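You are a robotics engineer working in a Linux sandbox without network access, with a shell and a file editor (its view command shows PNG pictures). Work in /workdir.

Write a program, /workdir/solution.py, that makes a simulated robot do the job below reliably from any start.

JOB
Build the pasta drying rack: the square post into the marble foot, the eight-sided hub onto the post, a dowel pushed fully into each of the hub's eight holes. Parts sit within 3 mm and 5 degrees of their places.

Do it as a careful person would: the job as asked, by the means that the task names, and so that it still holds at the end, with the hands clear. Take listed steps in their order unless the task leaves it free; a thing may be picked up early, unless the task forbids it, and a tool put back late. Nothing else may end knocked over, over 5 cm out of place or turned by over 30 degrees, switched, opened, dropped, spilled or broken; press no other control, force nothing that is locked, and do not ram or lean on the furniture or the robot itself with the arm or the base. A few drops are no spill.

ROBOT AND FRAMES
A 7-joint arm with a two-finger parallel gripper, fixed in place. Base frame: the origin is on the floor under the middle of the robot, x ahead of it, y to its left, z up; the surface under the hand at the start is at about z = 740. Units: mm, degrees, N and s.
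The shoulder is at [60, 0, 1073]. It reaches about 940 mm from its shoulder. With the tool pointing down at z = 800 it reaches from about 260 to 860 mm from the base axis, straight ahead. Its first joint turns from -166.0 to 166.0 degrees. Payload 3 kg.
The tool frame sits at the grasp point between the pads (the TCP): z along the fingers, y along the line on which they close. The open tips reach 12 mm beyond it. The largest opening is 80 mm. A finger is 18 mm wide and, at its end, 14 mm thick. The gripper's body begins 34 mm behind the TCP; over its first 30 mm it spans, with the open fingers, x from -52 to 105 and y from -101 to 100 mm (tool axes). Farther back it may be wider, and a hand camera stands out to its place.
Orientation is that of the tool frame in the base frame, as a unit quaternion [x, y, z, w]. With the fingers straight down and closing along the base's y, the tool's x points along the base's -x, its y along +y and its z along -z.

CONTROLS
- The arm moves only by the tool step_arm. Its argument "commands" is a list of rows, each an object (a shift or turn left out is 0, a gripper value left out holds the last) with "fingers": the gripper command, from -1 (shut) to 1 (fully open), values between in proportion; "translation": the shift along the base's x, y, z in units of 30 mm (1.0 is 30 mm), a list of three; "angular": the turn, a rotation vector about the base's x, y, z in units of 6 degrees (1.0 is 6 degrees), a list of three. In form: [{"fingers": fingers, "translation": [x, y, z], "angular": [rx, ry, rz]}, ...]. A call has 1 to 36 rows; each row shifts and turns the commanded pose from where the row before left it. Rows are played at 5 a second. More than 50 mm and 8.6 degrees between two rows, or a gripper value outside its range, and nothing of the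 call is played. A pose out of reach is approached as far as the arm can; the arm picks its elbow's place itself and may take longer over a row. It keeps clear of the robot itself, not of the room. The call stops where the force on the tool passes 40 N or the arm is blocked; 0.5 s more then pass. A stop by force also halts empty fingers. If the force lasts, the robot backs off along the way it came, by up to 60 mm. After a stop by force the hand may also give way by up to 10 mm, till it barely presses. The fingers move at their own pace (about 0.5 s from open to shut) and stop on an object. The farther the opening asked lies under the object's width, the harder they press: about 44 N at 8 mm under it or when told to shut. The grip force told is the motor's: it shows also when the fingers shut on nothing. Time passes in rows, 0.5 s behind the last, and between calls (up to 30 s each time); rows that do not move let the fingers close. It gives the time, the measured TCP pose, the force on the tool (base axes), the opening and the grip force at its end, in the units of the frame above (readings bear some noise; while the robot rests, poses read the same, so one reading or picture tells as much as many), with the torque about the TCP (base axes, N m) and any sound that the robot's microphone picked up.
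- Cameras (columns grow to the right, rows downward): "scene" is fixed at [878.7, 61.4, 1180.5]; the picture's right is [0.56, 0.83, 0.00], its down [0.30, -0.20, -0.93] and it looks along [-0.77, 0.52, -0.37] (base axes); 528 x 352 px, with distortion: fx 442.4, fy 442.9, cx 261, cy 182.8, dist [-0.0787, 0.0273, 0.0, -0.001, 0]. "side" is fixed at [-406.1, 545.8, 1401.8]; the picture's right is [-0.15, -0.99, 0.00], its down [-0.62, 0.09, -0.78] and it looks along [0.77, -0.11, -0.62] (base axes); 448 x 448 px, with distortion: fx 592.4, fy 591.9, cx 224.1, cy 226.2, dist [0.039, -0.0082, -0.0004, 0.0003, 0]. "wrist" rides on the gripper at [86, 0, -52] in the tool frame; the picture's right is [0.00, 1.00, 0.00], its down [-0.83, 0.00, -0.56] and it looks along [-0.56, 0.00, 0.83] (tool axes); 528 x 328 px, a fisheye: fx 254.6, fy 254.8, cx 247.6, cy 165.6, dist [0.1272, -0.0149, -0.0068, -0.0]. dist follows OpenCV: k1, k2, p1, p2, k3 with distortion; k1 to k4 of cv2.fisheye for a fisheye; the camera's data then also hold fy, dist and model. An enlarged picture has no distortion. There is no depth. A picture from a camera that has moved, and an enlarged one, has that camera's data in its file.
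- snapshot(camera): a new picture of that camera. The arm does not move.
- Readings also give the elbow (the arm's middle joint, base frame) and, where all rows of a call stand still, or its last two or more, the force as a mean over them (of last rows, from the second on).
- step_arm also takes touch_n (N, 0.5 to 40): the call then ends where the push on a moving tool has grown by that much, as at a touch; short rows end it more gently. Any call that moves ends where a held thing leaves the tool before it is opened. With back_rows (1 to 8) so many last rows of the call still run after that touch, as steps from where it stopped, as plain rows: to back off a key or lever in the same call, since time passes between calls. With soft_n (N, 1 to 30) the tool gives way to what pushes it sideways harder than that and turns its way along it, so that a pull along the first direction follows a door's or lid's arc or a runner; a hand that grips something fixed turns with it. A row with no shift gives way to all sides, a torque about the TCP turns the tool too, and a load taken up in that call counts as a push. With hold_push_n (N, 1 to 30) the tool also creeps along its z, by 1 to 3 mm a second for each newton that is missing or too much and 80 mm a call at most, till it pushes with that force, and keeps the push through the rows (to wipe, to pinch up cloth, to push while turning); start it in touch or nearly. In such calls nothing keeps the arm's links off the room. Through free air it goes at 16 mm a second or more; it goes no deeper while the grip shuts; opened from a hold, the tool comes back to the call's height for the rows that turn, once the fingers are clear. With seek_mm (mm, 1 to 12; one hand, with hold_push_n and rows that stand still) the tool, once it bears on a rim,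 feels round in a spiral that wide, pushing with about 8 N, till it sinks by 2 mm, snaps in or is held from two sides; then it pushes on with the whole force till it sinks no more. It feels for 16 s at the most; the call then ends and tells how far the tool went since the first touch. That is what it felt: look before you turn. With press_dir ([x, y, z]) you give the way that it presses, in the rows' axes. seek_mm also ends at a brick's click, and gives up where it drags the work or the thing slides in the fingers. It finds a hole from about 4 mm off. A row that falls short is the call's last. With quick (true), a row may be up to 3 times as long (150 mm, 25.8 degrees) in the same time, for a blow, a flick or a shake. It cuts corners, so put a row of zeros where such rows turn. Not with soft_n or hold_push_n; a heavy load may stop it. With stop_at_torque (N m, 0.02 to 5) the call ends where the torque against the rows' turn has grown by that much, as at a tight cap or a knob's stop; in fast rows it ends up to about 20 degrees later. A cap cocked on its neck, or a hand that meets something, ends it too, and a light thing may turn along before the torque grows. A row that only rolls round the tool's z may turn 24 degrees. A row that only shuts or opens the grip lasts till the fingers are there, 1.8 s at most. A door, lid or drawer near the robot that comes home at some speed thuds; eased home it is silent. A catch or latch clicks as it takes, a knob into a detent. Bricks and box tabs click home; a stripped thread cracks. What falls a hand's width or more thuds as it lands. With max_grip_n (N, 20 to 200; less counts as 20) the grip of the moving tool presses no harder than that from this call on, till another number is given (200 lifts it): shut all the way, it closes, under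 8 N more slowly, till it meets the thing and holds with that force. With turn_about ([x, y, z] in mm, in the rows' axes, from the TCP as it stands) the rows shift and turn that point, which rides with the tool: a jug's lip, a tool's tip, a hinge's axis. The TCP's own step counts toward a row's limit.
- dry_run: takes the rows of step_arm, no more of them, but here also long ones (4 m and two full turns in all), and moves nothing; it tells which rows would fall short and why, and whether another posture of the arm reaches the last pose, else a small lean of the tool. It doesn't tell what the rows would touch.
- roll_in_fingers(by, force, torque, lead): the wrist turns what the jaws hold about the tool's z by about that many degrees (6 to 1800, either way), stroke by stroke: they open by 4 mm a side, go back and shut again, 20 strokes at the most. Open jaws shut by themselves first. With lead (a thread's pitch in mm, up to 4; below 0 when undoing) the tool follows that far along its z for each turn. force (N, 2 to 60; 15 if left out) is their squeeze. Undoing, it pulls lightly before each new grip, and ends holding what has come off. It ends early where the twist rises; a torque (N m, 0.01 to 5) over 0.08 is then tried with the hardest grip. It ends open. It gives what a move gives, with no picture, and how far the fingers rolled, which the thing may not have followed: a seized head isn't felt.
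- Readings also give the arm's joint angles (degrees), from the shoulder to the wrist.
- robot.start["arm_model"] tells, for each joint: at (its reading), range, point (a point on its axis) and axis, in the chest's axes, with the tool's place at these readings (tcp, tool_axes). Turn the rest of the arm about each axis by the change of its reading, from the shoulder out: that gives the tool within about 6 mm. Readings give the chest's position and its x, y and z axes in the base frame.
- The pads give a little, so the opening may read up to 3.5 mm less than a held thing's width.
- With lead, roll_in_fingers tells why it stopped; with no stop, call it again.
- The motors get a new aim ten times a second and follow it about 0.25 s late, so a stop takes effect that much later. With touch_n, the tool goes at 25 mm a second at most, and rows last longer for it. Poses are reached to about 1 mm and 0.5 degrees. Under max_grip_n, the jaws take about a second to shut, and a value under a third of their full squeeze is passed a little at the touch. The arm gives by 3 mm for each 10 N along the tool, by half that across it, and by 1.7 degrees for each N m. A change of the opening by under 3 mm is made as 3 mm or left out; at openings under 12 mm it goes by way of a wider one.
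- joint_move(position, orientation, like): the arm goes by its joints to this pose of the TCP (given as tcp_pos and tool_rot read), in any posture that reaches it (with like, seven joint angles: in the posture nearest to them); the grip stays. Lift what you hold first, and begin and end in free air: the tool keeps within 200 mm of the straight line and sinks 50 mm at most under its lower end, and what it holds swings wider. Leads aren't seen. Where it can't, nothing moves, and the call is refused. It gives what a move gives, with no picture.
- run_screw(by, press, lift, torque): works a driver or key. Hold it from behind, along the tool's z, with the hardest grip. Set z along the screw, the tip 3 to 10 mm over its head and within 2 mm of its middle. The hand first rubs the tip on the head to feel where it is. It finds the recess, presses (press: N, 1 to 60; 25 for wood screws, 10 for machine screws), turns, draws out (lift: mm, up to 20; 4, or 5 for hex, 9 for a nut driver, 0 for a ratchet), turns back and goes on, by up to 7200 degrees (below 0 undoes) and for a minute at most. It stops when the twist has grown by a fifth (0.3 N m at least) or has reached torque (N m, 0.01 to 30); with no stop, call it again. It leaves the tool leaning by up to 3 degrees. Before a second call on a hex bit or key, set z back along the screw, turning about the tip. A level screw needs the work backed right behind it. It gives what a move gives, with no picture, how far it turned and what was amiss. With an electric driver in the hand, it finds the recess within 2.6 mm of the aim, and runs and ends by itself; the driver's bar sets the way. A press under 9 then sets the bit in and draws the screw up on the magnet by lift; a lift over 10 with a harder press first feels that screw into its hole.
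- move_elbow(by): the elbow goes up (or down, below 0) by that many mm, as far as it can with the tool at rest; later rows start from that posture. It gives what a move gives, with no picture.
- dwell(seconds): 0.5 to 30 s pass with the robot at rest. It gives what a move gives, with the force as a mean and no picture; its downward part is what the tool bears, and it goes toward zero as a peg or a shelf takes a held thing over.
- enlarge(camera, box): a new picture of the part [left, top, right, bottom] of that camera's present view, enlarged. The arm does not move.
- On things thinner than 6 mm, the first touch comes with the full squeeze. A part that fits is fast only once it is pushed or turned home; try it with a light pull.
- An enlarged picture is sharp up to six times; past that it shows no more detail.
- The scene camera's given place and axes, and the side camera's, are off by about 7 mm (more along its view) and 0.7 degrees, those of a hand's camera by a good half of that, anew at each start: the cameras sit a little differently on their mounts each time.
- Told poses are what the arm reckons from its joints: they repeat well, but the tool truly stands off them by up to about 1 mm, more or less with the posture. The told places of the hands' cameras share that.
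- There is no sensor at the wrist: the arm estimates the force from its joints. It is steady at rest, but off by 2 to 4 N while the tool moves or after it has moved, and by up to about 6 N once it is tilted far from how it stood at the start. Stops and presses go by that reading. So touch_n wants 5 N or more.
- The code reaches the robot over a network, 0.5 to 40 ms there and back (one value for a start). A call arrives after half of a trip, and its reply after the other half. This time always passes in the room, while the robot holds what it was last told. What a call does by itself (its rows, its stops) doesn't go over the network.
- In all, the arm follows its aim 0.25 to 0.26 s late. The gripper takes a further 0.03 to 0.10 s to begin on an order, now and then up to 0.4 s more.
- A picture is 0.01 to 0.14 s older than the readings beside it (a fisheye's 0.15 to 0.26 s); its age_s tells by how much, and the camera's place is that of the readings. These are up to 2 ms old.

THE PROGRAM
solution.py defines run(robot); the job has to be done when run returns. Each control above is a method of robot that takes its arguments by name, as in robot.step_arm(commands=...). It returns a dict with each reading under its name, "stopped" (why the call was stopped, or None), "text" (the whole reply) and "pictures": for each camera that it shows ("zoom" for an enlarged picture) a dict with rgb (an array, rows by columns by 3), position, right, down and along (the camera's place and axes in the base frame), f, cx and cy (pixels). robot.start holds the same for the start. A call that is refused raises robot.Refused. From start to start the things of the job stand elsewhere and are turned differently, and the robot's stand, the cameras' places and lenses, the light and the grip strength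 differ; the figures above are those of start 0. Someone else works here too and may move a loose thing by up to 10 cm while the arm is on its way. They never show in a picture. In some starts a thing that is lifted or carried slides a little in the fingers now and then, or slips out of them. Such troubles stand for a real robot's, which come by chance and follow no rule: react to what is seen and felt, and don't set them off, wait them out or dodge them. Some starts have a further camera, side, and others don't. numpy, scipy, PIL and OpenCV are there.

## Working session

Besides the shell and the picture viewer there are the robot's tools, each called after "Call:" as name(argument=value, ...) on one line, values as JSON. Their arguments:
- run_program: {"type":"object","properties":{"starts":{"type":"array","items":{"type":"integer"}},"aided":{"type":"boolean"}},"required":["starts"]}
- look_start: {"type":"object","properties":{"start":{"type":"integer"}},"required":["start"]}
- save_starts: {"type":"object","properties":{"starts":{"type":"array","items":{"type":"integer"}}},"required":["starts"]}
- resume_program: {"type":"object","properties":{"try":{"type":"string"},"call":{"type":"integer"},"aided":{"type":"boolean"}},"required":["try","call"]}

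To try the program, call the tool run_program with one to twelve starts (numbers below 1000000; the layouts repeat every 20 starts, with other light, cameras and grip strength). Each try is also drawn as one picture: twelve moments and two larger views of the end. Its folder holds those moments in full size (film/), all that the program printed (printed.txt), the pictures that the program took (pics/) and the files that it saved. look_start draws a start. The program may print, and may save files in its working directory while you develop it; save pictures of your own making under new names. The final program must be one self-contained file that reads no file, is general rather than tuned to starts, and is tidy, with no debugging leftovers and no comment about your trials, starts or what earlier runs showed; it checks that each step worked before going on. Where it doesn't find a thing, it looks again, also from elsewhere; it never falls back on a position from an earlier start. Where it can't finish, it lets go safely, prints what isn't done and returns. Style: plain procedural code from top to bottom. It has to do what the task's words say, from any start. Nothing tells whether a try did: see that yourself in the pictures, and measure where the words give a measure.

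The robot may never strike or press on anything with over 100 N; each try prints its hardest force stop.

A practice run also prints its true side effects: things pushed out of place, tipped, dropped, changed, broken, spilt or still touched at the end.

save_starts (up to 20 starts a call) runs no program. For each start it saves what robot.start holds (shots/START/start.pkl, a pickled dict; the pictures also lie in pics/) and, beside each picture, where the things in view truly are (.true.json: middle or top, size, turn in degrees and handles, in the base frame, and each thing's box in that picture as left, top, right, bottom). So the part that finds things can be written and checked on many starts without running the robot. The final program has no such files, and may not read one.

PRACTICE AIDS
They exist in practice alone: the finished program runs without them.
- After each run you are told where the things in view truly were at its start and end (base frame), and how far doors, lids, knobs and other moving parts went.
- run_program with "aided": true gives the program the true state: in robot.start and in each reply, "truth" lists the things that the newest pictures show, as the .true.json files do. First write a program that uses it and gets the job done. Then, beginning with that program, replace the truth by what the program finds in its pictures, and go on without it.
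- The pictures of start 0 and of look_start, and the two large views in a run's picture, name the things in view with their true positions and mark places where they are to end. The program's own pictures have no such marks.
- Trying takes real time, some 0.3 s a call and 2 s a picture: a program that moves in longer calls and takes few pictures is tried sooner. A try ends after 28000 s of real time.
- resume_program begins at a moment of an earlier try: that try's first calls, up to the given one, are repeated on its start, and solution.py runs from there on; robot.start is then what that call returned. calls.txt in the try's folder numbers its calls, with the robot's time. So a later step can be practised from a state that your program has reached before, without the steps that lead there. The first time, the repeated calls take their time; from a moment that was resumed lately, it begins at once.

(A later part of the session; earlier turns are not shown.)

```bash
cd /workdir; cat src/70_dowels.py src/80_run.py; cat dbg.py lib.py off.py lg.sh mk.sh
```

```text
# ---------------------------------------------------------------- the dowels

# The ways to hold a dowel, the best first, as its pitch in the hand and the length from its tip to the pads.
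# Those round 180 degrees turn the hand about; the last ones lean the wrist over the hub and so reach the far holes.
DOWEL_HOLDS = ((-8, 54), (0, 54), (188, 54), (8, 54), (180, 54), (14, 70), (173, 54), (20, 77), (26, 85), (32, 98))


def dowel_in_hand(pitch, length, depth=6.0):
    return bar_in_hand(pitch, DOWEL_LENGTH / 2 - length, depth)


def plan_insertion(arm, scene, hole, held, margin=2.0):
    """The best way to fill the hole from this hold, if its merit is finite.

    It tells the hand's roll about the dowel, the pose from which to look at the hub first, and the posture for that.
    """
    best = SimpleNamespace(merit=-np.inf)
    for roll, side in product((0, 12, -12, 24, -24), (58, -58)):
        near, home = (in_hole(scene.hub, hole, depth, roll) for depth in (-12, HOLE_DEPTH + 5))
        across, up = near[:3, :3] @ [75, side, 0], near[:3, 0] * 45
        near, home = near @ inverse(held), home @ inverse(held)
        look = pose(place(scene.hub, Z * HOLE_HEIGHT) + across, near[:3, :3])
        if (best.merit < 20 - 0.3 * abs(roll) and across[2] > 55
                and hand_clearance(home, DOWEL.opening, None, obstacles(scene), scene.table) > margin):
            joints, merit = best_posture(arm, scene, [look, shifted(near, up), near, home], DOWEL.opening)
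            if merit - 0.3 * abs(roll) > best.merit:
                best = SimpleNamespace(roll=roll, look=look, joints=joints, merit=merit - 0.3 * abs(roll))
    return best


def open_holes(scene):
    """The empty holes. Those that face the loose dowels come last, since their dowels will be in the hand's way."""
    return sorted((hole for hole in range(8) if hole not in scene.filled),
                  key=lambda hole: -min([apart(in_hole(scene.hub, hole), T) for T in scene.loose] + [np.inf]))


def plan_dowel_grip(arm, scene, dowel, hold):
    """The best grip that gives this hold on the dowel, or None. The hand keeps near the foot, where it is free."""
    beads, plans = obstacles(scene, dowel), []
    for sign, lean, depth in product((1, -1), (12, 8, 4, 0, -8), (6, 8, 10)):
        plan = bar_grip(arm, dowel, sign, lean, dowel_in_hand(*hold, depth))
        gap = hand_clearance(plan.grip, DOWEL.opening, None, beads, scene.table)
        if gap > 0.5:
            plans.append((3 * min(gap, 3) + 0.3 * lean - depth - 0.1 * apart(plan.grip, scene.foot)
                          - 8 * sum(apart(plan.grip, T) < 3 for T in scene.tried), plan))
    for _, plan in sorted(plans, key=lambda item: -item[0]):
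        if can_follow(arm, scene, DOWEL, plan):
            return plan
    return None


def plan_dowel(arm, scene):
    """Chooses the next hole, the dowel for it, the farthest first, and the grip."""
    for hole in open_holes(scene):
        merits = {hold: min(plan_insertion(arm, scene, hole, dowel_in_hand(*hold)).merit, 14) - rank
                  for rank, hold in enumerate(DOWEL_HOLDS)}
        holds = sorted((hold for hold in DOWEL_HOLDS if merits[hold] > -np.inf), key=lambda hold: -merits[hold])
        for hold, dowel in product(holds[:4], sorted(scene.loose, key=lambda T: -distance_out(arm, T))):
            plan = plan_dowel_grip(arm, scene, dowel, hold)
            if plan:
                return hole, plan
    raise Trouble("no dowel lies where the hand can grip it")


def pick_dowel(arm, scene):
    """Picks up a dowel. Gives the hole that it is meant for."""
    for _ in range(3):
        hole, plan = plan_dowel(arm, scene)
        dowel = close_in(arm, scene, DOWEL, plan)
        others = [T for T in scene.loose if T is not plan.bar]
        scene.loose = others + [dowel]
        if apart(dowel, plan.bar) < 4:
            break
    scene.tried.append(plan.grip)
    grasp(arm, DOWEL, dowel @ inverse(plan.bar) @ plan.grip, plan.held)
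    scene.loose = others
    move(arm, shifted(arm.aim, Z * 40), 8)
    rise(arm, scene, plan.inward)
    return hole


def push_in(arm, scene, hole, limit):
    """Pushes the held dowel along the hole bit by bit, till the rack pushes back. Tells whether it is in.

    The rack tips at little more than the limit (N), so the force is read at rest after each bit.
    """
    out, hub = in_hole(scene.hub, hole)[:3, 2], beads_at(HUB, scene.hub)
    forces = [arm.force @ out]
    while len(forces) < 16 and hand_clearance(arm.tcp, arm.opening, None, hub, scene.table) > 0:
        stopped = glide(arm, shifted(arm.aim, -out * 3.0), 1.5)
        forces.append(arm.force @ out)
        free = np.median(forces[:-2] or forces[:1])
        if stopped or forces[-1] - free > 1.5 * limit or min(forces[-2:]) - free > limit:
            return depth_in(scene.hub, hole, arm.tcp @ arm.load.held) > HOLE_DEPTH - 6
    return False


def release_dowel(arm, scene, hole):
    up = (arm.tcp @ arm.load.held)[:3, 0]
    move(arm, shifted(arm.aim, in_hole(scene.hub, hole)[:3, 2]), 1)
    scene.filled[hole] = in_hole(np.eye(4), hole)
    set_fingers(arm, DOWEL.opening + 4)
    move(arm, shifted(arm.aim, up * 60), 12)


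def insert_dowel(arm, scene, first_choice):
    """Pushes the held dowel into a hole. If it meets the rim, it aims a little higher or lower."""
    for hole in sorted(open_holes(scene), key=lambda hole: hole != first_choice):
        plan = plan_insertion(arm, scene, hole, arm.load.held, -2.0)
        if plan.merit > -np.inf:
            break
    else:
        raise Trouble("no hole can be reached in this grip")

    def hand_at(gap, higher):
        return in_hole(scene.hub, hole, -gap, plan.roll) @ pose(X * higher) @ inverse(arm.load.held)

    for higher in (1.0, 3.2, -1.2, 5.4, -3.4):
        travel(arm, scene, plan.look, plan.joints)
        scene.hub = measure(arm, HUB, scene.hub, spokes(scene))
        move(arm, hand_at(12, 55), 20)
        move(arm, hand_at(12, higher), 5, touch_n=8)
        look_at_held_bar(arm)
        move(arm, hand_at(9, higher), 3)
        steer(arm, [hand_at(gap, higher) for gap in (6.5, 4, 2)], 1.25)
        if push_in(arm, scene, hole, 3.0):
            return release_dowel(arm, scene, hole)
        move(arm, hand_at(12, higher), 3)
        move(arm, hand_at(12, 55), 15)
    raise Trouble("the dowel doesn't go into its hole")


def push_home(arm, scene, hole):
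    """Takes hold of a dowel that isn't fully in its hole, lines it up and pushes it again."""
    dowel = scene.hub @ scene.filled[hole]
    lined_up = in_hole(scene.hub, hole, depth_in(scene.hub, hole, dowel))
    set_fingers(arm, DOWEL.opening + 4)
    for hold in DOWEL_HOLDS:
        held = dowel_in_hand(*hold, 2.0)
        grip = dowel @ inverse(held)
        path = [shifted(grip, Z * 65), grip, in_hole(scene.hub, hole, HOLE_DEPTH + 5) @ inverse(held)]
        joints, merit = best_posture(arm, scene, path, arm.opening, but=dowel)
        if merit > 0:
            travel(arm, scene, path[0], joints)
            grasp(arm, DOWEL, grip, held)
            glide(arm, turned(arm.aim, unit(np.cross(dowel[:3, 2], lined_up[:3, 2]))
                              * angle_between(dowel[:3, 2], lined_up[:3, 2]), mouth_of(scene.hub, hole)), 2)
            push_in(arm, scene, hole, 3.5)
            return release_dowel(arm, scene, hole)


def fit_spoke(views, hub, hole):
    """Like fit_bar, for a dowel in this hole. The less of it is in, the more it droops."""
    mouth, home, fits = mouth_of(hub, hole), in_hole(hub, hole), []
    for droop in (2.5, 5, 8, 11):
        swings = [turned(turned(home, -home[:3, 1] * droop, mouth), Z * angle, mouth) for angle in np.arange(-3, 3.1, 0.5)]
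        T = best_shift(views[0], spoke_edges, swings, np.zeros((1, 3)), 1.0)
        fits.append(fit_bar(views, SPOKE, T, (1, 1, 3), (1, 1, 0.01), (-2, 20), place(inverse(T), mouth)))
        if fits[-1][1] > 0.8:
            break
    return max(fits, key=lambda result: result[1])


def inspect_rack(arm, scene):
    """Looks down on the rack from two places, and notes which holes have a dowel and how it sits."""
    looks = []
    for _ in lookouts(arm, scene, scene.hub[:3, 3], scene.hub[2, 3]):
        hub = locate(screened(view_of(arm, HUB, scene.hub, 20), beads_of(spokes(scene))), HUB, scene.hub, 12)
        if hub is not None:
            scene.hub = hub
            looks.append([screened(view_of(arm, DOWEL, in_hole(hub, hole), 25), beads_at(HUB, hub)) for hole in range(8)])
        if len(looks) == 2:
            break
    else:
        raise Trouble("the rack can't be seen from above")
    for hole, views in enumerate(zip(*looks)):
        views = [view for view in views
                 if view is not None and len(expected_edges(view, spoke_edges, in_hole(scene.hub, hole))[0]) > 50]
        if views:
            T, quality, end_seen = fit_spoke(views, scene.hub, hole)
            if quality < 0.4:
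                scene.filled.pop(hole, None)
            elif quality > 0.62 and end_seen:
                scene.filled[hole] = inverse(scene.hub) @ T


def short_holes(scene):
    """The holes whose dowels aren't fully in."""
    return [hole for hole, T in scene.filled.items() if depth_in(np.eye(4), hole, T) < HOLE_DEPTH - 2.0]


# ---------------------------------------------------------------- the job

def first_guess(robot):
    """Where the work is likely to be: where the room's camera looks."""
    camera = robot.start["pictures"]["scene"]
    eye, along = np.array(camera["position"]), np.array(camera["along"])
    return eye + along * np.clip((TABLE + 120 - eye[2]) / min(along[2], -0.1), 300, 1500)


def survey(arm, scene):
    """Finds where the parts are and how far the rack is built."""
    spot = first_guess(arm.robot) if scene.foot is None else scene.foot[:3, 3]
    holds = arm.load.part if arm.load else None
    if scene.hub_on:
        found = search(arm, scene, HUB, spot, scene.table + HUB_ON_POST, 1, [scene.hub])
        if found:
            was = azimuth(scene.hub[:3, 0])
            scene.hub = upright(found[0][:3, 3], was + wrap(azimuth(found[0][:3, 0]) - was, 45))
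            scene.foot = upright(np.r_[scene.hub[:2, 3], scene.table], azimuth(scene.hub[:3, 0]))
            inspect_rack(arm, scene)
        else:
            scene.hub, scene.hub_on, scene.filled = find(arm, scene, HUB, spot), False, {}
    if scene.post_stands and not scene.hub_on:
        found = search(arm, scene, STAND, spot, scene.table, 1, [scene.foot])
        if found:
            scene.foot = found[0]
        else:
            scene.post, scene.post_stands = find(arm, scene, POST, spot), False
    if scene.post_stands:
        scene.post = in_socket(scene.foot)
    else:
        scene.foot = find(arm, scene, FOOT, spot, scene.foot)
        if not arm.calibrated:
            calibrate(arm, scene)
    spot = scene.foot[:3, 3]
    if not scene.post_stands and holds is not POST:
        scene.post = find(arm, scene, POST, spot, scene.post)
    if not scene.hub_on and holds is not HUB:
        scene.hub = find(arm, scene, HUB, spot, scene.hub)
    if len(scene.filled) < 8 and not holds:
        scene.loose = search(arm, scene, DOWEL, spot, scene.table, 8 - len(scene.filled), scene.loose)


def build(arm, scene):
    """Goes on with the job from where it stands."""
    if not scene.post_stands:
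        if not arm.load:
            pick_post(arm, scene)
        stand_post(arm, scene)
    if not scene.hub_on:
        if not arm.load:
            pick_hub(arm, scene)
        mount_hub(arm, scene)
    while len(scene.filled) < 8:
        if not arm.load and not scene.loose:
            raise Trouble("a dowel is missing")
        insert_dowel(arm, scene, None if arm.load else pick_dowel(arm, scene))
    for pushes_left in (2, 1, 0):
        inspect_rack(arm, scene)
        if len(scene.filled) < 8:
            raise Trouble("a dowel is out of its hole")
        if not short_holes(scene) or not pushes_left:
            return
        for hole in short_holes(scene):
            push_home(arm, scene, hole)


def let_go(arm, scene):
    """Lays down what the hand holds and takes the hand clear."""
    try:
        if arm.load:
            put_back(arm, scene)
        rise(arm, scene)
    except Trouble as trouble:
        print(f"Couldn't get clear: {trouble}.")


def run(robot):
    arm = connect(robot)
    scene = SimpleNamespace(table=TABLE, foot=None, post=None, hub=None, loose=[], filled={}, tried=[],
                            post_stands=False, hub_on=False)
    for _ in range(12):
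        try:
            survey(arm, scene)
            build(arm, scene)
            break
        except Trouble as trouble:
            print(f"Trouble: {trouble}.")
        if arm.load:
            arm.load.failures += 1
            if arm.load.failures > 2:
                let_go(arm, scene)
    let_go(arm, scene)

    undone = [text for text, left in (
        ("the post isn't in the foot", not scene.post_stands), ("the hub isn't on the post", not scene.hub_on),
        (f"{8 - len(scene.filled)} holes have no dowel", len(scene.filled) < 8),
        (f"{len(short_holes(scene))} dowels may not be fully in", short_holes(scene))) if left]
    print("Not done: " + "; ".join(undone) + "." if undone else "The rack is built.")

# ======== DEBUG HARNESS (not part of the final program)
import pickle, os, time, traceback, functools
np.set_printoptions(precision=2,suppress=True,linewidth=200)
D=SimpleNamespace(n=0,pic=0,t=0,last=None,truth=[],arm=None,scene=None,log=None,draw=True,text='',witness=False,dir='')
def log(*a):
    if D.log is None: D.log=open('log.txt','w')
    print('[%d %.0fs]'%(D.n,D.t),*a,file=D.log,flush=True)
def draw(view,items,name):
    im=view.rgb.astype(np.uint8)[...,::-1].copy()
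    for model,T in items:
        for u in expected_edges(view,model,T)[1]: cv2.circle(im,tuple(np.round(u*8).astype(int)),8,(0,255,0),-1,cv2.LINE_AA,3)
    D.pic+=1;cv2.imwrite(D.dir+'d%03d_%s.jpg'%(D.pic,name),im);return 'd%03d'%D.pic
def show(T): return 'None' if T is None else '%s z%s x%.1f'%(T[:3,3].round(1),T[:3,2].round(3).tolist(),azimuth(T[:3,0]))
class Proxy:
    def __init__(s,r): s.r=r;s.start=r.start;s.start0=r.start;s.Refused=r.Refused
    def __getattr__(s,name):
        def call(**k):
            rep=getattr(s.r,name)(**k);D.n+=1;D.t=rep.get('t',D.t);D.text=rep.get('text','')
            if rep.get('truth'):
                D.truth=rep['truth']
            if rep.get('stopped'): log('   STOPPED',name,{a:b for a,b in k.items() if a!='commands'},rep['stopped'],'F',rep.get('wrist_force'),'tcp',rep.get('tcp_pos'))
            for l in D.text.split('\n'):
                if 'sound' in l.lower() or 'heard' in l.lower(): log('   ',l)
            if name=='joint_move': log('   jump',np.round(k['position']),'like',np.round(k['like']),'got',np.round(rep['joint angles']))
            return rep
        return call
def true_near(p):
    if not D.truth: return ''
    t=min(D.truth,key=lambda t:np.linalg.norm(np.array(t['centre'])-p));return 'TRUE %s %s yaw %s tilt %s'%(t['name'][-5:],t['centre'],t['yaw'],t['tilt'])
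def save_state(name):
    a={k:v for k,v in vars(D.arm).items() if k!='robot'}
    if a['load']: a['load']=SimpleNamespace(**{**vars(a['load']),'part':a['load'].part.name})
    pickle.dump((a,D.scene),open('state_%04d_%s.pkl'%(D.n,name),'wb'))
def wrap_fn(name,after=None,before=None):
    f=globals()[name]
    @functools.wraps(f)
    def g(*a,**k):
        if before: before(*a,**k)
        r=f(*a,**k)
        if after: after(r,*a,**k)
        return r
    globals()[name]=g
def drawn(tag):
    views,model,T,q=D.last
    return 'q %.2f '%q+(' '.join(draw(v,[(model,T)],tag) for v in views) if D.draw else '')
def install():
    def a_fit(r,views,model,*a,**k): D.last=(views,model,r[0],r[1])
    wrap_fn('fit',a_fit)
    wrap_fn('locate',lambda r,view,part,guess,slack:view is not None and log('  locate',part.name,show(r),'' if r is None else 'moved %s'%(r-guess)[:3,3].round(1),drawn(part.name[:4]),true_near(D.last[2][:3,3])))
    wrap_fn('close_in',lambda r,arm,scene,part,plan:log('  close_in',show(r),'moved',(r-plan.bar)[:3,3].round(1),drawn('close'),true_near(r[:3,3])),
            lambda arm,scene,part,plan:log('  plan grip',show(plan.grip),'held',show(plan.held),'q',plan.joints.round(),'merit %.0f'%plan.merit))
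    def b_load(arm,T,q):
        h=inverse(arm.tcp)@T;o=arm.load.held;L={'post':120,'dowel':-80,'hub':0}[arm.load.part.name]
        log('  in hand',arm.load.part.name,'tip',place(h,Z*L).round(2),'change',(place(h,Z*L)-place(o,Z*L)).round(2),'turn',difference(o,h)[1].round(2),'op',arm.opening,drawn('held'),*(('roll %.0f'%arm.load.roll,show(T),true_near(T[:3,3])) if L==120 else ()))
    wrap_fn('update_load',None,b_load)
    wrap_fn('grasp',lambda r,arm,part,grip,held:log('  grasped',part.name,'miss',*difference(grip,arm.tcp),'op',arm.opening,'F',arm.force,'q',arm.joints.round()))
    wrap_fn('solve_mount',lambda r,*a:log('  mount',r[0][:3,3],rotvec(r[0][:3,:3]),'foot',show(r[1]),'misfit %.2f'%r[2],true_near(r[1][:3,3])))
    wrap_fn('seat',lambda r,arm,*a:log('  seat',r,'left %.1f'%(arm.tcp@arm.load.held-a[0])[2,3],'F',arm.force))
    wrap_fn('press_down',lambda r,arm,*a,**k:log('  pressed',round(a[0],1),a[1],show(arm.tcp@arm.load.held),arm.force))
    wrap_fn('look_at_post_top',lambda r,arm,scene,*a:log('  post top',ends(scene.post,240)[0],show(scene.post),drawn('top'),true_near(scene.post[:3,3])))
    wrap_fn('pick_hub',lambda r,arm,scene:log('  collar',[round(agreement(D.last[0],collar_edges,arm.tcp@arm.load.held@upright((0,0,0),y),.5,10),2) for y in(0,45)],draw(D.last[0][0],[(collar_edges,arm.tcp@arm.load.held)],'collar')))
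    def a_move(r,arm,T,*a,**k):
        if getattr(D,'push',None) is not None:
            out,hub,hole=D.push;D.trace.append('%.0f:%.1f'%(depth_in(hub,hole,arm.tcp@arm.load.held),arm.force@out-D.f0))
    wrap_fn('glide',a_move)
    def b_push(arm,scene,hole,limit):
        H=in_hole(scene.hub,hole,0);D.push=(H[:3,2],scene.hub,hole);D.trace=[];D.f0=arm.force@H[:3,2];D.tip=place(inverse(H)@arm.tcp@arm.load.held,-Z*80)+Z*80
    def a_push(r,arm,scene,hole,limit):
        D.push=None;log('  PUSH hole',hole,'dir %.0f'%wrap(azimuth(in_hole(scene.hub,hole)[:3,2])-azimuth(-toward_robot(arm,scene.hub))),'pitch %.0f roll %.0f'%(np.degrees(np.arctan2(arm.load.held[2,2],arm.load.held[0,2])),np.degrees(np.arcsin(arm.tcp[2,1]))),'from',D.tip.round(1),'f0 %.1f'%D.f0,' '.join(D.trace),'->',r,'q',arm.joints.round())
    wrap_fn('push_in',a_push,b_push)
    def a_spoke(r,views,hub,hole):
        D.last=(views,spoke_edges,r[0],r[1]);log('   spoke',hole,'depth %.1f droop %.1f end %d'%(depth_in(hub,hole,r[0]),-np.degrees(r[0][2,2]),r[2]),drawn('spoke'),true_near(r[0][:3,3]))
    wrap_fn('fit_spoke',a_spoke)
    wrap_fn('inspect_rack',lambda r,arm,scene:log('  holes',{h:float(round(depth_in(np.eye(4),h,T),1)) for h,T in scene.filled.items()}))
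    def a_flb(r,view,part,*a): D.last=([view],part.edges,r[0],r[1]*(1 if r[2] else -1))
    wrap_fn('fit_lying_bar',a_flb)
    def a_fb(r,views,part,*a,**k): D.last=(views,part.edges,r[0],r[1]*(1 if r[2] else -1))
    wrap_fn('fit_bar',a_fb)
    for name in('survey','pick_post','stand_post','pick_hub','mount_hub','pick_dowel','insert_dowel','inspect_rack','push_home','let_go'):
        def b(arm,scene,*a,name=name):
            D.arm,D.scene=arm,scene;log('==',name,*a,'cpu %.0f'%time.process_time());save_state(name)
        wrap_fn(name,None,b)
    def init(self,*a): Exception.__init__(self,*a);log('!! TROUBLE',*a,[f.name for f in traceback.extract_stack()[-9:-1] if f.name!='g'],drawn('trouble') if D.last else '')
    Trouble.__init__=init
def restore(robot,path):
    a,scene=pickle.load(open(path,'rb'));arm=SimpleNamespace(robot=robot,**a)
    if arm.load: arm.load.part={p.name:p for p in(POST,HUB,DOWEL)}[arm.load.part]
    return arm,scene
real_run=run
def run(robot):
    install();robot=Proxy(robot)
    path=open('/workdir/resume.txt').read().strip() if os.path.exists('/workdir/resume.txt') else ''
    if path:
        arm,scene=restore(robot,'/workdir/runs/'+path);D.n=int(path.split('state_')[1][:4])
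        if 'EXPERIMENT' in globals(): return EXPERIMENT(arm,scene)
        g=globals();skip=['survey' not in path];real_survey=g['survey'];real_ns=SimpleNamespace
        g['connect']=lambda robot:arm
        def first_survey(a,s):
            if D.__dict__.setdefault('fresh',True): D.fresh=False;vars(s).update(vars(scene))
            if skip[0]: skip[0]=False
            else: real_survey(a,s)
        g['survey']=first_survey
    real_run(robot)
import glob
exec(''.join(open(f).read() for f in sorted(glob.glob('/workdir/src/[1-8]*.py')))+open('/workdir/dbg.py').read())
D.dir='tmp/o/'
from lib import *
import json,glob
_c={}
def pics(run):
    if run not in _c: _c[run]={f:cv2.resize(cv2.imread(f),(24,24),interpolation=cv2.INTER_AREA).astype(float) for f in sorted(glob.glob(f'runs/{run}/pics/*.png'))}
    return _c[run]
def getview(run,n,arm,load=False):
    d=cv2.resize(cv2.imread(glob.glob(f'runs/{run}/d{n:03d}_*.jpg')[0]),(24,24),interpolation=cv2.INTER_AREA).astype(float)
    f=min(pics(run),key=lambda f:abs(pics(run)[f]-d).mean())
    p=json.load(open(f[:-4]+'.json'));p['rgb']=cv2.imread(f)[...,::-1]
    return hand_view(arm,p)
def picview(run,name,arm):
    f=f'runs/{run}/pics/{name}.png';p=json.load(open(f[:-4]+'.json'));p['rgb']=cv2.imread(f)[...,::-1]
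    return hand_view(arm,p)
#!/bin/bash
# lg.sh run from to
grep -v "locate dowel\|WITNESS" runs/$1/log.txt | awk -v a=${2:-0} -v b=${3:-99999} '{n=substr($1,2)+0; if(n>=a&&n<=b)print}' | sed 's/stopped in row \([0-9]*\): the force on the tool changed by as much as was asked; the commanded pose now lies on the row.s line, as far along as the tool got/row \1 touch/; s/np.float64//g; s/; the commanded pose is now the measured one//; s/.<module>., .run., .run., //' | cut -c1-${W:-210}
#!/bin/bash
cat src/[1-8]*.py dbg.py "$@" > solution.py; python3 -m py_compile solution.py
```

```bash
cd /workdir; ls runs | tail -30; W=260 ./lg.sh 023_start12 | grep -n "PUSH\|TROUBLE\|seat\|holes\|spoke" | head -70
```

```text
018_start2
018_start3
018_start4
019_start10
019_start11
019_start12
019_start13
019_start14
019_start15
019_start18
019_start5
019_start6
019_start7
019_start8
019_start9
020_start13
021_start13
022_start13
023_start12
023_start13
023_start15
023_start16
023_start17
023_start18
023_start19
023_start21
023_start23
023_start26
023_start28
023_start9
32:[102 127s]   seat True left 3.8 F [ 1.64 -2.56 -4.23]
45:[138 184s]   seat True left -0.6 F [ 2.22 -0.45  0.12]
56:[179 254s]   PUSH hole 2 dir 43 pitch -173 roll -12 from [ 0.8 -0.5  2.1] f0 0.5 1:-0.5 4:-0.1 6:-1.0 9:-0.9 12:-1.0 16:-0.6 18:-0.5 21:0.3 24:0.6 25:4.6 -> True q [ 78.  39.   3.  72. -17.  68. -29.]
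66:[221 326s]   PUSH hole 3 dir 88 pitch -8 roll -0 from [1.4 0.  2.8] f0 -0.6 0:0.2 4:1.0 6:0.9 9:1.4 12:1.1 15:0.5 17:0.6 20:1.0 23:1.9 25:3.4 26:6.4 -> True q [ 73.  32.  10.  84. -14.  68. 106.]
77:[260 392s]   PUSH hole 1 dir -1 pitch 17 roll 1 from [1.2 0.2 2.3] f0 -0.9 0:-0.6 4:-0.6 7:0.2 10:0.7 13:0.0 17:-0.5 -> False q [  72.   35.    2.   82.   -4.   46. -177.]
80:[278 418s]   PUSH hole 1 dir -1 pitch 17 roll 1 from [ 2.8 -0.   2. ] f0 -0.4 1:0.8 4:0.4 7:-0.2 10:-0.2 13:0.6 16:0.4 -> False q [  71.   35.    4.   82.   -5.   46. -176.]
83:[293 440s]   PUSH hole 1 dir -1 pitch 17 roll 1 from [-1.2 -0.3  2.1] f0 0.1 2:-1.1 4:-0.1 6:5.1 -> False q [  72.   38.    2.   78.   -4.   49. -177.]
86:[320 480s]   PUSH hole 1 dir -1 pitch 17 roll 0 from [ 5.5 -0.1  1.5] f0 0.7 2:-0.9 4:1.8 6:4.0 10:1.5 13:1.5 16:1.8 20:1.6 23:0.5 25:2.1 28:3.4 31:3.6 34:4.6 37:5.1 40:4.4 43:4.9 -> False q [  71.   29.    2.   92.   -3.   42. -177.]
90:[332 499s] !! TROUBLE the hand didn't get where it should (None) ['build', 'insert_dowel', 'steer', 'move'] q 0.89 d081 d082
100:[365 528s]    spoke 0 depth 22.0 droop 2.4 end 0 q 0.04 d088 d089 TRUE d hub [264.0, 675.0, 997.0] yaw 116.0 tilt 1
101:[365 528s]    spoke 1 depth 22.0 droop 3.7 end 0 q 0.00 d090 d091 TRUE dowel [221.0, 763.0, 993.0] yaw -7.0 tilt 93
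102:[365 528s]    spoke 2 depth 21.5 droop 3.5 end 1 q 0.93 d092 d093 TRUE dowel [221.0, 763.0, 993.0] yaw -7.0 tilt 93
103:[365 528s]    spoke 3 depth 4.7 droop 8.0 end 1 q 0.50 d094 d095 TRUE dowel [172.0, 709.0, 993.0] yaw -95.0 tilt 94
104:[365 528s]    spoke 4 depth 22.9 droop 4.8 end 1 q 0.09 d096 d097 TRUE dowel [172.0, 709.0, 993.0] yaw -95.0 tilt 94
105:[365 528s]    spoke 5 depth 7.1 droop 10.5 end 1 q 0.23 d098 d099 TRUE d hub [264.0, 675.0, 997.0] yaw 116.0 tilt 1
106:[365 528s]    spoke 6 depth 1.4 droop 9.8 end 1 q 0.19 d100 d101 TRUE d hub [264.0, 675.0, 997.0] yaw 116.0 tilt 1
107:[365 528s]    spoke 7 depth 21.9 droop 4.5 end 0 q 0.11 d102 d103 TRUE d hub [264.0, 675.0, 997.0] yaw 116.0 tilt 1
108:[365 528s]   holes {2: 21.5, 3: 22.0}
113:[367 537s] !! TROUBLE the dowel slipped out of the fingers ['run', 'run', 'build', 'insert_dowel', 'travel', 'jump', 'note'] q 0.11 d104 d105
121:[391 549s]    spoke 0 depth 21.9 droop 2.9 end 1 q 0.06 d109 d110 TRUE d hub [264.0, 675.0, 997.0] yaw 116.0 tilt 1
122:[391 549s]    spoke 1 depth 22.3 droop 3.2 end 1 q 0.06 d111 d112 TRUE dowel [221.0, 763.0, 993.0] yaw -7.0 tilt 93
123:[391 549s]    spoke 2 depth 22.9 droop 3.4 end 1 q 0.93 d113 d114 TRUE dowel [221.0, 763.0, 993.0] yaw -7.0 tilt 93
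124:[391 549s]    spoke 3 depth 15.9 droop 8.6 end 1 q 0.73 d115 d116 TRUE dowel [172.0, 709.0, 993.0] yaw -95.0 tilt 94
125:[391 549s]    spoke 4 depth 10.6 droop 10.8 end 1 q 0.04 d117 d118 TRUE dowel [172.0, 709.0, 993.0] yaw -95.0 tilt 94
126:[391 549s]    spoke 5 depth 21.4 droop 3.4 end 1 q 0.10 d119 d120 TRUE d hub [264.0, 675.0, 997.0] yaw 116.0 tilt 1
127:[391 549s]    spoke 6 depth 3.0 droop 0.8 end 1 q 0.23 d121 d122 TRUE d hub [264.0, 675.0, 997.0] yaw 116.0 tilt 1
128:[391 549s]    spoke 7 depth 21.9 droop 3.8 end 0 q 0.05 d123 d124 TRUE d hub [264.0, 675.0, 997.0] yaw 116.0 tilt 1
129:[391 549s]   holes {2: 22.9, 3: 15.9}
138:[452 601s] !! TROUBLE the arm can't swing there (it found no way there; nothing moved) ['survey', 'search', 'lookouts', 'visit', 'travel', 'jump', 'jump', 'jump'] q 0.47 d158
145:[475 610s]    spoke 0 depth 18.6 droop 5.1 end 1 q 0.06 d162 d163 TRUE d hub [264.0, 675.0, 997.0] yaw 116.0 tilt 1
146:[475 610s]    spoke 1 depth 7.0 droop 12.1 end 1 q 0.07 d164 d165 TRUE dowel [221.0, 763.0, 993.0] yaw -7.0 tilt 93
147:[475 610s]    spoke 2 depth 24.5 droop 3.4 end 1 q 0.90 d166 d167 TRUE dowel [221.0, 763.0, 993.0] yaw -7.0 tilt 93
148:[475 610s]    spoke 3 depth 13.7 droop 9.8 end 1 q 0.74 d168 d169 TRUE dowel [172.0, 709.0, 993.0] yaw -95.0 tilt 94
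149:[475 610s]    spoke 4 depth 19.3 droop 2.1 end 1 q 0.06 d170 d171 TRUE dowel [172.0, 709.0, 993.0] yaw -95.0 tilt 94
150:[475 610s]    spoke 5 depth 22.0 droop 2.4 end 1 q 0.10 d172 d173 TRUE d hub [264.0, 675.0, 997.0] yaw 116.0 tilt 1
151:[475 610s]    spoke 6 depth 2.8 droop 5.8 end 1 q 0.22 d174 d175 TRUE d hub [264.0, 675.0, 997.0] yaw 116.0 tilt 1
152:[475 610s]    spoke 7 depth 22.0 droop 1.3 end 0 q 0.05 d176 d177 TRUE d hub [264.0, 675.0, 997.0] yaw 116.0 tilt 1
153:[475 610s]   holes {2: 24.5, 3: 13.7}
162:[538 662s] !! TROUBLE the arm can't swing there (it found no way there; nothing moved) ['survey', 'search', 'lookouts', 'visit', 'travel', 'jump', 'jump', 'jump'] q 0.46 d213
169:[561 670s]    spoke 0 depth 21.9 droop 2.5 end 1 q 0.05 d217 d218 TRUE d hub [264.0, 675.0, 997.0] yaw 116.0 tilt 1
170:[561 670s]    spoke 1 depth 19.3 droop 5.4 end 1 q 0.07 d219 d220 TRUE dowel [221.0, 763.0, 993.0] yaw -7.0 tilt 93
171:[561 670s]    spoke 2 depth 23.4 droop 3.4 end 1 q 0.93 d221 d222 TRUE dowel [221.0, 763.0, 993.0] yaw -7.0 tilt 93
172:[561 670s]    spoke 3 depth 22.1 droop 3.1 end 1 q 0.69 d223 d224 TRUE dowel [172.0, 709.0, 993.0] yaw -95.0 tilt 94
173:[561 670s]    spoke 4 depth 22.5 droop 7.3 end 1 q 0.07 d225 d226 TRUE dowel [172.0, 709.0, 993.0] yaw -95.0 tilt 94
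174:[561 670s]    spoke 5 depth 21.5 droop 3.5 end 1 q 0.10 d227 d228 TRUE d hub [264.0, 675.0, 997.0] yaw 116.0 tilt 1
175:[561 670s]    spoke 6 depth 3.9 droop 1.1 end 1 q 0.23 d229 d230 TRUE d hub [264.0, 675.0, 997.0] yaw 116.0 tilt 1
176:[561 670s]    spoke 7 depth 21.9 droop 1.3 end 0 q 0.06 d231 d232 TRUE d hub [264.0, 675.0, 997.0] yaw 116.0 tilt 1
177:[561 670s]   holes {2: 23.4, 3: 22.1}
186:[624 723s] !! TROUBLE the arm can't swing there (it found no way there; nothing moved) ['survey', 'search', 'lookouts', 'visit', 'travel', 'jump', 'jump', 'jump'] q 0.50 d268
193:[647 731s]    spoke 0 depth 21.9 droop 2.6 end 1 q 0.06 d272 d273 TRUE d hub [264.0, 675.0, 997.0] yaw 116.0 tilt 1
194:[647 731s]    spoke 1 depth 22.1 droop 2.7 end 1 q 0.06 d274 d275 TRUE dowel [221.0, 763.0, 993.0] yaw -7.0 tilt 93
195:[647 731s]    spoke 2 depth 22.6 droop 3.4 end 1 q 0.93 d276 d277 TRUE dowel [221.0, 763.0, 993.0] yaw -7.0 tilt 93
196:[647 731s]    spoke 3 depth 22.9 droop 2.8 end 1 q 0.79 d278 d279 TRUE dowel [172.0, 709.0, 993.0] yaw -95.0 tilt 94
197:[647 731s]    spoke 4 depth 22.6 droop 6.7 end 1 q 0.06 d280 d281 TRUE dowel [172.0, 709.0, 993.0] yaw -95.0 tilt 94
198:[647 731s]    spoke 5 depth 21.4 droop 3.0 end 1 q 0.09 d282 d283 TRUE d hub [264.0, 675.0, 997.0] yaw 116.0 tilt 1
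199:[647 731s]    spoke 6 depth 3.2 droop 6.0 end 1 q 0.24 d284 d285 TRUE d hub [264.0, 675.0, 997.0] yaw 116.0 tilt 1
200:[647 731s]    spoke 7 depth 22.0 droop 1.4 end 0 q 0.06 d286 d287 TRUE d hub [264.0, 675.0, 997.0] yaw 116.0 tilt 1
201:[647 731s]   holes {2: 22.6, 3: 22.9}
210:[709 782s] !! TROUBLE the arm can't swing there (it found no way there; nothing moved) ['survey', 'search', 'lookouts', 'visit', 'travel', 'jump', 'jump', 'jump'] q 0.51 d322
217:[732 790s]    spoke 0 depth 23.7 droop 2.3 end 1 q 0.07 d326 d327 TRUE d hub [264.0, 675.0, 997.0] yaw 116.0 tilt 1
218:[732 790s]    spoke 1 depth 8.6 droop 12.0 end 1 q 0.07 d328 d329 TRUE dowel [221.0, 763.0, 993.0] yaw -7.0 tilt 93
219:[732 790s]    spoke 2 depth 22.7 droop 3.4 end 1 q 0.93 d330 d331 TRUE dowel [221.0, 763.0, 993.0] yaw -7.0 tilt 93
220:[732 790s]    spoke 3 depth 21.8 droop 3.2 end 1 q 0.73 d332 d333 TRUE dowel [172.0, 709.0, 993.0] yaw -95.0 tilt 94
221:[732 790s]    spoke 4 depth 10.0 droop 11.1 end 1 q 0.05 d334 d335 TRUE dowel [172.0, 709.0, 993.0] yaw -95.0 tilt 94
222:[732 790s]    spoke 5 depth 21.3 droop 2.9 end 1 q 0.08 d336 d337 TRUE d hub [264.0, 675.0, 997.0] yaw 116.0 tilt 1
223:[732 790s]    spoke 6 depth 4.2 droop 1.3 end 1 q 0.24 d338 d339 TRUE d hub [264.0, 675.0, 997.0] yaw 116.0 tilt 1
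224:[732 790s]    spoke 7 depth 21.6 droop 9.8 end 0 q 0.06 d340 d341 TRUE d hub [264.0, 675.0, 997.0] yaw 116.0 tilt 1
225:[732 790s]   holes {2: 22.7, 3: 21.8}
234:[794 843s] !! TROUBLE the arm can't swing there (it found no way there; nothing moved) ['survey', 'search', 'lookouts', 'visit', 'travel', 'jump', 'jump', 'jump'] q 0.30 d376
241:[817 852s]    spoke 0 depth 22.0 droop 2.3 end 1 q 0.05 d380 d381 TRUE d hub [264.0, 675.0, 997.0] yaw 116.0 tilt 1
```

```bash
cd /workdir; W=230 ./lg.sh 023_start17 | head -90
```

```text
[0 0s] == survey cpu 0
[2 6s]    jump [ 393.  253. 1157.] like [  37.  -39.   -0.  151.    0.   44. -180.] got [  39.  -39.   -2.  151.   -2.   44. -179.]
[5 8s]   locate foot [320.9 557.  736.8] z[-0.006, -0.003, 1.0] x38.6 moved [ 0.2 -1.5  0.8] q 0.96 d001 TRUE  foot [320.0, 555.0, 767.0] yaw -51.0 tilt 0
[6 10s]    jump [ 280.  471. 1140.] like [  65.  -17.    0.  133.    0.   44. -180.] got [  64.  -17.    1.  133.    0.   44. -180.]
[9 13s]   locate foot [320.4 554.9 741.1] z[-0.003, -0.003, 1.0] x38.6 moved [-0.5 -2.1  4.3] q 0.97 d002 TRUE  foot [320.0, 555.0, 767.0] yaw -51.0 tilt 0
[11 15s]   locate foot [320.3 555.1 740.3] z[-0.003, -0.006, 1.0] x38.6 moved [-0.1  0.2 -0.8] q 0.96 d003 TRUE  foot [320.0, 555.0, 767.0] yaw -51.0 tilt 0
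[13 18s]   locate foot [318.1 556.3 739.5] z[-0.0, -0.002, 1.0] x38.8 moved [-2.2  1.2 -0.8] q 0.91 d004 TRUE  foot [320.0, 555.0, 767.0] yaw -51.0 tilt 0
[15 20s]   locate foot [319.3 557.6 740. ] z[-0.002, -0.001, 1.0] x38.8 moved [1.3 1.3 0.5] q 1.00 d005 TRUE  foot [320.0, 555.0, 767.0] yaw -51.0 tilt 0
[17 23s]   locate foot [322.  560.9 739.4] z[-0.001, -0.005, 1.0] x38.6 moved [ 2.7  3.3 -0.6] q 0.86 d006 TRUE  foot [320.0, 555.0, 767.0] yaw -51.0 tilt 0
[19 26s]   locate foot [321.9 557.3 739.3] z[0.002, -0.006, 1.0] x38.8 moved [-0.1 -3.7 -0.1] q 0.87 d007 TRUE  foot [320.0, 555.0, 767.0] yaw -51.0 tilt 0
[21 28s]   locate foot [321.5 559.9 738.4] z[0.001, -0.005, 1.0] x38.7 moved [-0.4  2.6 -1. ] q 0.89 d008 TRUE  foot [320.0, 555.0, 767.0] yaw -51.0 tilt 0
[23 30s]   locate foot [321.9 560.  738.3] z[0.001, -0.004, 1.0] x38.7 moved [ 0.4  0.2 -0.1] q 0.89 d009 TRUE  foot [320.0, 555.0, 767.0] yaw -51.0 tilt 0
[23 30s]   mount [-0.62 -1.5  -1.45] [-0.04  0.1  -0.3 ] foot [320.4 556.5 740.6] z[0.0, 0.0, 1.0] x39.0 misfit 0.57 TRUE  foot [320.0, 555.0, 767.0] yaw -51.0 tilt 0
[26 38s]    jump [ 281.  471. 1157.] like [  65.  -20.   -0.  135.    0.   40. -180.] got [  66.  -20.   -1.  135.   -0.   40. -180.]
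[29 40s]   locate post [491.2 653.8 753.1] z[-0.597, 0.803, 0.0] x-142.4 moved [ 0.8 -2.7  0.4] q 0.98 d010 TRUE  post [491.0, 653.0, 752.0] yaw -53.0 tilt 90
[31 40s]   locate hub [163.8 501.3 739.9] z[-0.004, -0.0, 1.0] x0.4 moved [ 1.2 -1.1  2.9] q 0.98 d011 TRUE d hub [163.0, 501.0, 779.0] yaw 135.0 tilt 0
[50 44s] == pick_post cpu 5
[50 44s]   plan grip [490.4 653.3 762. ] z[0.084, 0.063, -0.995] x-53.4 held [0. 0. 9.] z[-1.0, 0.0, 0.0] x180.0 q [ 60.  42.  -1.  95.  -3.  38. -65.] merit 21
[53 52s]    jump [ 275.  493. 1141.] like [ 67.  -7.   0. 118.  -3.  64. -58.] got [ 62.  -7.   5. 117.  -3.  64. -58.]
[58 62s]   close_in [489.9 657.1 752.1] z[-0.595, 0.804, 0.001] x-142.3 moved [-1.3  3.3 -1. ] q 0.99 d028 d029 TRUE  post [491.0, 653.0, 752.0] yaw -53.0 tilt 90
[63 70s]   grasped post miss [-0.35 -0.11  0.24] [0.14 0.02 0.31] op 23.6 F [ 0.01 -0.34 -0.44] q [ 56.  65.   1.  63.  -4.  46. -67.]
[66 72s]   in hand post tip [-119.85   -0.      7.35] change [-0.01 -0.   -2.27] turn [-0.   -0.18 -0.01] op 23.6 q -1.00 d030 d031 roll 6 [489.  656.3 794.2] z[-0.6, 0.8, 0.003] x-141.6 TRUE  post [491.0, 653.0, 794.0] yaw 37.0 t
[68 78s] == stand_post cpu 7
[70 84s]    jump [ 253.  402. 1141.] like [ 36. -15.  -0. 147.  88.  92.  47.] got [ 37. -15.  -1. 147.  88.  92.  48.]
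[73 88s]   locate foot None  q 0.19 d032 TRUE  foot [367.0, 592.0, 767.0] yaw -51.0 tilt 0
[73 88s] !! TROUBLE the foot isn't where it was ['build', 'stand_post', 'look_at_socket', 'measure'] q 0.19 d033
[73 88s] == survey cpu 7
[76 94s]    jump [ 247.  396. 1157.] like [ 50. -17.   0. 141.  44.  66. -66.] got [ 53. -22.  -4. 134.  40.  75. -57.]
[77 98s]    jump [ 281.  471. 1157.] like [  65.  -20.   -0.  135.    0.   40. -180.] got [  66.  -20.   -2.  135.   -1.   40. -180.]
[80 99s]   locate foot None  q 0.26 d034 TRUE dowel [464.0, 397.0, 758.0] yaw 42.0 tilt 90
[81 99s]   locate foot None  q 0.27 d035 TRUE dowel [489.0, 420.0, 758.0] yaw 42.0 tilt 90
[82 99s]   locate foot None  q 0.30 d036 TRUE dowel [540.0, 465.0, 758.0] yaw 42.0 tilt 90
[83 99s]   locate foot None  q 0.00 d037 TRUE  foot [367.0, 592.0, 767.0] yaw -51.0 tilt 0
[86 102s]   locate foot [367.6 593.6 738.8] z[-0.005, -0.004, 1.0] x38.8 moved [ 1.  -1.8  2. ] q 0.84 d038 TRUE  foot [367.0, 592.0, 767.0] yaw -51.0 tilt 0
[89 105s]   locate hub [163.4 501.6 739.8] z[-0.004, -0.001, 1.0] x0.4 moved [ 0.6 -0.9  2.2] q 0.96 d039 TRUE d hub [163.0, 501.0, 779.0] yaw 135.0 tilt 0
[89 105s] == stand_post cpu 9
[91 110s]    jump [ 274.  415. 1141.] like [ 50. -12.  -1. 136.  44.  65. -66.] got [ 53. -16.  -4. 130.  40.  73. -59.]
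[92 114s]    jump [ 299.  439. 1141.] like [ 37.  -5.  -0. 137.  89.  92.  48.] got [ 40.  -5.  -3. 137.  89.  92.  48.]
[95 117s]   locate foot [369.3 594.6 738.6] z[-0.005, -0.004, 1.0] x38.7 moved [ 1.6  1.  -0.2] q 0.90 d040 TRUE  foot [367.0, 592.0, 767.0] yaw -51.0 tilt 0
[99 122s]   in hand post tip [-119.85    0.06    7.32] change [ 0.    0.06 -0.03] turn [ 0.   -0.05 -0.03] op 23.6 q -0.98 d041 d042 roll 6 [368.9 593.4 938.1] z[0.004, -0.002, -1.0] x-51.1 TRUE  post [369.0, 593.0, 940.0] yaw 129
[104 129s]    STOPPED step_arm {'touch_n': 12} row 5 touch F [1.1, -1.6, 0.3] tcp [373.8, 588.6, 912.4]
[105 130s]   pressed 7.2 3 [368.5 594.4 912.5] z[0.006, 0.01, -1.0] x-52.9 [ 0.7 -1.2  4.6]
[106 131s]   pressed 7.2 3 [368.2 594.4 912.5] z[0.005, 0.004, -1.0] x-54.2 [ 0.  -0.6  5.6]
[107 132s]   pressed 7.2 3 [368.5 594.3 912.5] z[0.007, 0.004, -1.0] x-53.0 [ 0.7 -1.5  6.5]
[108 133s]   pressed 7.2 3 [369.1 594.4 912.5] z[0.005, 0.001, -1.0] x-51.5 [1.4 1.5 5.7]
[109 134s]   pressed 7.2 3 [368.9 593.5 912.4] z[0.009, 0.005, -1.0] x-49.5 [ 0.8 -0.1  5.3]
[110 135s]   pressed 7.2 3 [369.  593.7 912.4] z[0.007, 0.002, -1.0] x-48.3 [ 1.5 -1.5  4.3]
[111 136s]   pressed 7.2 3 [369.1 593.7 912.4] z[0.008, 0.001, -1.0] x-47.1 [ 2.9 -3.9  7.4]
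[112 138s]   pressed 7.2 3 [369.5 593.9 912.7] z[0.002, 0.002, -1.0] x-45.2 [ 4.2 -3.6  7.1]
[113 139s]   pressed 7.2 3 [368.  594.4 912.8] z[0.008, 0.005, -1.0] x-43.6 [ 1.9 -4.5  6.6]
[116 141s]   in hand post tip [-119.85    0.24    6.18] change [ 0.01  0.18 -1.14] turn [-0.   -0.55 -0.1 ] op 23.6 q -1.00 d043 d044 roll 6 [366.2 594.7 926.4] z[0.006, -0.003, -1.0] x-43.6 TRUE  post [366.0, 594.0, 929.0] yaw 13
[121 148s]    STOPPED step_arm {'touch_n': 12} row 6 touch F [1.3, -1.6, 1.4] tcp [371.9, 590.1, 912.3]
[122 149s]   pressed 7.1 3 [366.9 596.2 912.6] z[0.009, 0.004, -1.0] x-52.7 [ 1.7 -3.8  4.9]
[123 150s]   pressed 7.1 3 [367.4 595.9 912.5] z[0.004, 0.004, -1.0] x-54.4 [ 0.  -2.4  7.4]
[124 151s]   pressed 7.1 3 [367.5 596.  912.6] z[0.005, 0.004, -1.0] x-52.9 [ 0.3 -4.4  6.1]
[125 152s]   pressed 7.1 3 [367.3 596.3 912.6] z[0.008, 0.006, -1.0] x-51.5 [ 1.6 -2.3  6.2]
[126 153s]   pressed 7.1 3 [367.3 595.7 912.7] z[0.007, 0.013, -1.0] x-49.7 [ 2.5 -0.4  7.5]
[127 154s]   pressed 7.1 3 [367.3 596.7 912.6] z[0.007, 0.007, -1.0] x-48.1 [ 2.9 -1.   7. ]
[128 155s]   pressed 7.1 3 [366.7 596.5 912.5] z[0.003, 0.005, -1.0] x-47.0 [3.9 1.1 4.9]
[129 156s]   pressed 7.1 3 [366.2 596.1 912.5] z[0.007, 0.004, -1.0] x-45.1 [ 2.4 -0.3  6.8]
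[130 157s]   pressed 7.1 3 [366.5 595.9 912.4] z[0.004, 0.007, -1.0] x-43.7 [1.2 0.6 5.2]
[133 160s]   in hand post tip [-119.85    0.27    6.13] change [ 0.    0.03 -0.04] turn [-0.   -0.01 -0.02] op 23.6 q -0.99 d045 d046 roll 6 [366.3 594.6 926.1] z[0.007, -0.005, -1.0] x-43.9 TRUE  post [367.0, 594.0, 929.0] yaw 13
[138 166s]    STOPPED step_arm {'touch_n': 12} row 6 touch F [1.5, -1.5, 0.9] tcp [375.3, 590.5, 912.4]
[139 167s]   pressed 6.4 3 [369.5 595.9 912.6] z[0.01, 0.011, -1.0] x-52.6 [-0.2 -1.5  6.5]
[140 168s]   pressed 6.4 3 [370.8 596.  912.6] z[0.002, 0.001, -1.0] x-54.3 [0.3 0.8 3.6]
[141 170s]   pressed 6.4 3 [370.6 595.6 912.5] z[0.007, 0.005, -1.0] x-52.8 [ 0.5 -2.6  7.1]
[142 171s]   pressed 6.4 3 [370.8 595.4 912.5] z[0.007, 0.005, -1.0] x-51.2 [ 1.  -0.5  4.7]
[143 172s]   pressed 6.4 3 [370.6 595.3 912.6] z[0.007, 0.003, -1.0] x-50.0 [ 1.7 -1.8  4. ]
[144 173s]   pressed 6.4 3 [371.5 595.5 912.4] z[0.002, 0.002, -1.0] x-48.2 [ 1.6 -1.6  7.9]
[145 174s]   pressed 6.4 3 [370.7 594.8 912.3] z[0.01, 0.006, -1.0] x-47.0 [ 2.9 -1.3  2.8]
[146 175s]   pressed 6.4 3 [371.2 595.7 912.5] z[0.008, 0.001, -1.0] x-45.4 [ 3.4 -2.1  6.6]
[147 176s]   pressed 6.4 3 [369.9 596.5 912.6] z[0.004, 0.006, -1.0] x-43.7 [ 3.3 -2.2  4.9]
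[150 178s]   in hand post tip [-119.83    0.41    5.06] change [ 0.02  0.14 -1.08] turn [-0.   -0.51 -0.07] op 23.6 q -0.99 d047 d048 roll 6 [368.4 597.2 927.2] z[0.006, -0.005, -1.0] x-43.6 TRUE  post [369.0, 597.0, 930.0] yaw 13
[156 193s]   pressed 14.6 20 [367.  592.9 863.6] z[0.005, 0.008, -1.0] x-51.3 [ 1.62 -3.97 13.07]
[158 196s]   seat True left -1.0 F [ 1.74 -0.95  1.17]
[161 200s]   locate foot with the post [368.7 592.9 740.7] z[-0.003, -0.001, 1.0] x38.6 moved [-0.6 -1.8  2.1] q 0.85 d049 TRUE  foot [367.0, 592.0, 767.0] yaw -51.0 tilt 0
[161 200s] == pick_hub cpu 10
[165 208s]    jump [ 158.  477. 1141.] like [ 78. -22.   0. 137.  -0.  47.   0.] got [ 76. -22.   2. 137.   1.  47.  -1.]
[168 211s]   locate hub [163.8 502.1 740.5] z[0.001, 0.005, 1.0] x0.4 moved [0.5 0.5 0.7] q 0.92 d050 TRUE d hub [163.0, 501.0, 779.0] yaw 135.0 tilt 0
[173 219s]   grasped hub miss [-0.08 -0.03 -0.56] [ 0.01  0.05 -0.09] op 25.4 F [ 1.09 -0.51  0.55] q [ 78.  22.  -0. 144.  -6.  -5.   5.]
[175 222s]   in hand hub tip [21.02  0.3  64.21] change [-0.38  0.32 -0.79] turn [-0.35 -0.17  0.45] op 25.4 q 0.80 d051
[175 222s]   collar [(0.0), (0.0)] d052
[175 222s] == mount_hub cpu 10
[178 227s]    jump [ 259.  480. 1141.] like [ 71. -14.   0. 128. -16.  55.  52.] got [ 69. -14.   1. 128. -15.  54.  52.]
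[182 232s]   post top [367.16 592.6  987.93] [367.  592.3 867.9] z[-0.002, -0.003, -1.0] x38.9 q 0.72 d053 d054 TRUE  post [367.0, 592.0, 866.0] yaw 129.0 tilt 0
[184 235s]   in hand hub tip [20.72  0.08 64.13] change [-0.3  -0.22 -0.08] turn [ 0.32 -0.28  0.28] op 25.4 q 0.75 d055
[189 242s]    STOPPED step_arm {'touch_n': 12} row 7 touch F [-0.3, -0.7, 0.3] tcp [366.7, 593.1, 1054.9]
[190 243s]   pressed 7.0 3 [367.1 593.1 987.5] z[-0.003, -0.003, 1.0] x-52.5 [ 0.8 -0.3  6.6]
[191 244s]   pressed 7.0 3 [367.8 592.4 987.5] z[-0.002, 0.004, 1.0] x-53.9 [-0.2  0.1  7.2]
[192 245s]   pressed 7.0 3 [366.8 592.4 987.5] z[-0.001, -0.002, 1.0] x-53.0 [0.8 0.3 4.8]
```

View /workdir/runs/023_start17/d052_collar.jpg

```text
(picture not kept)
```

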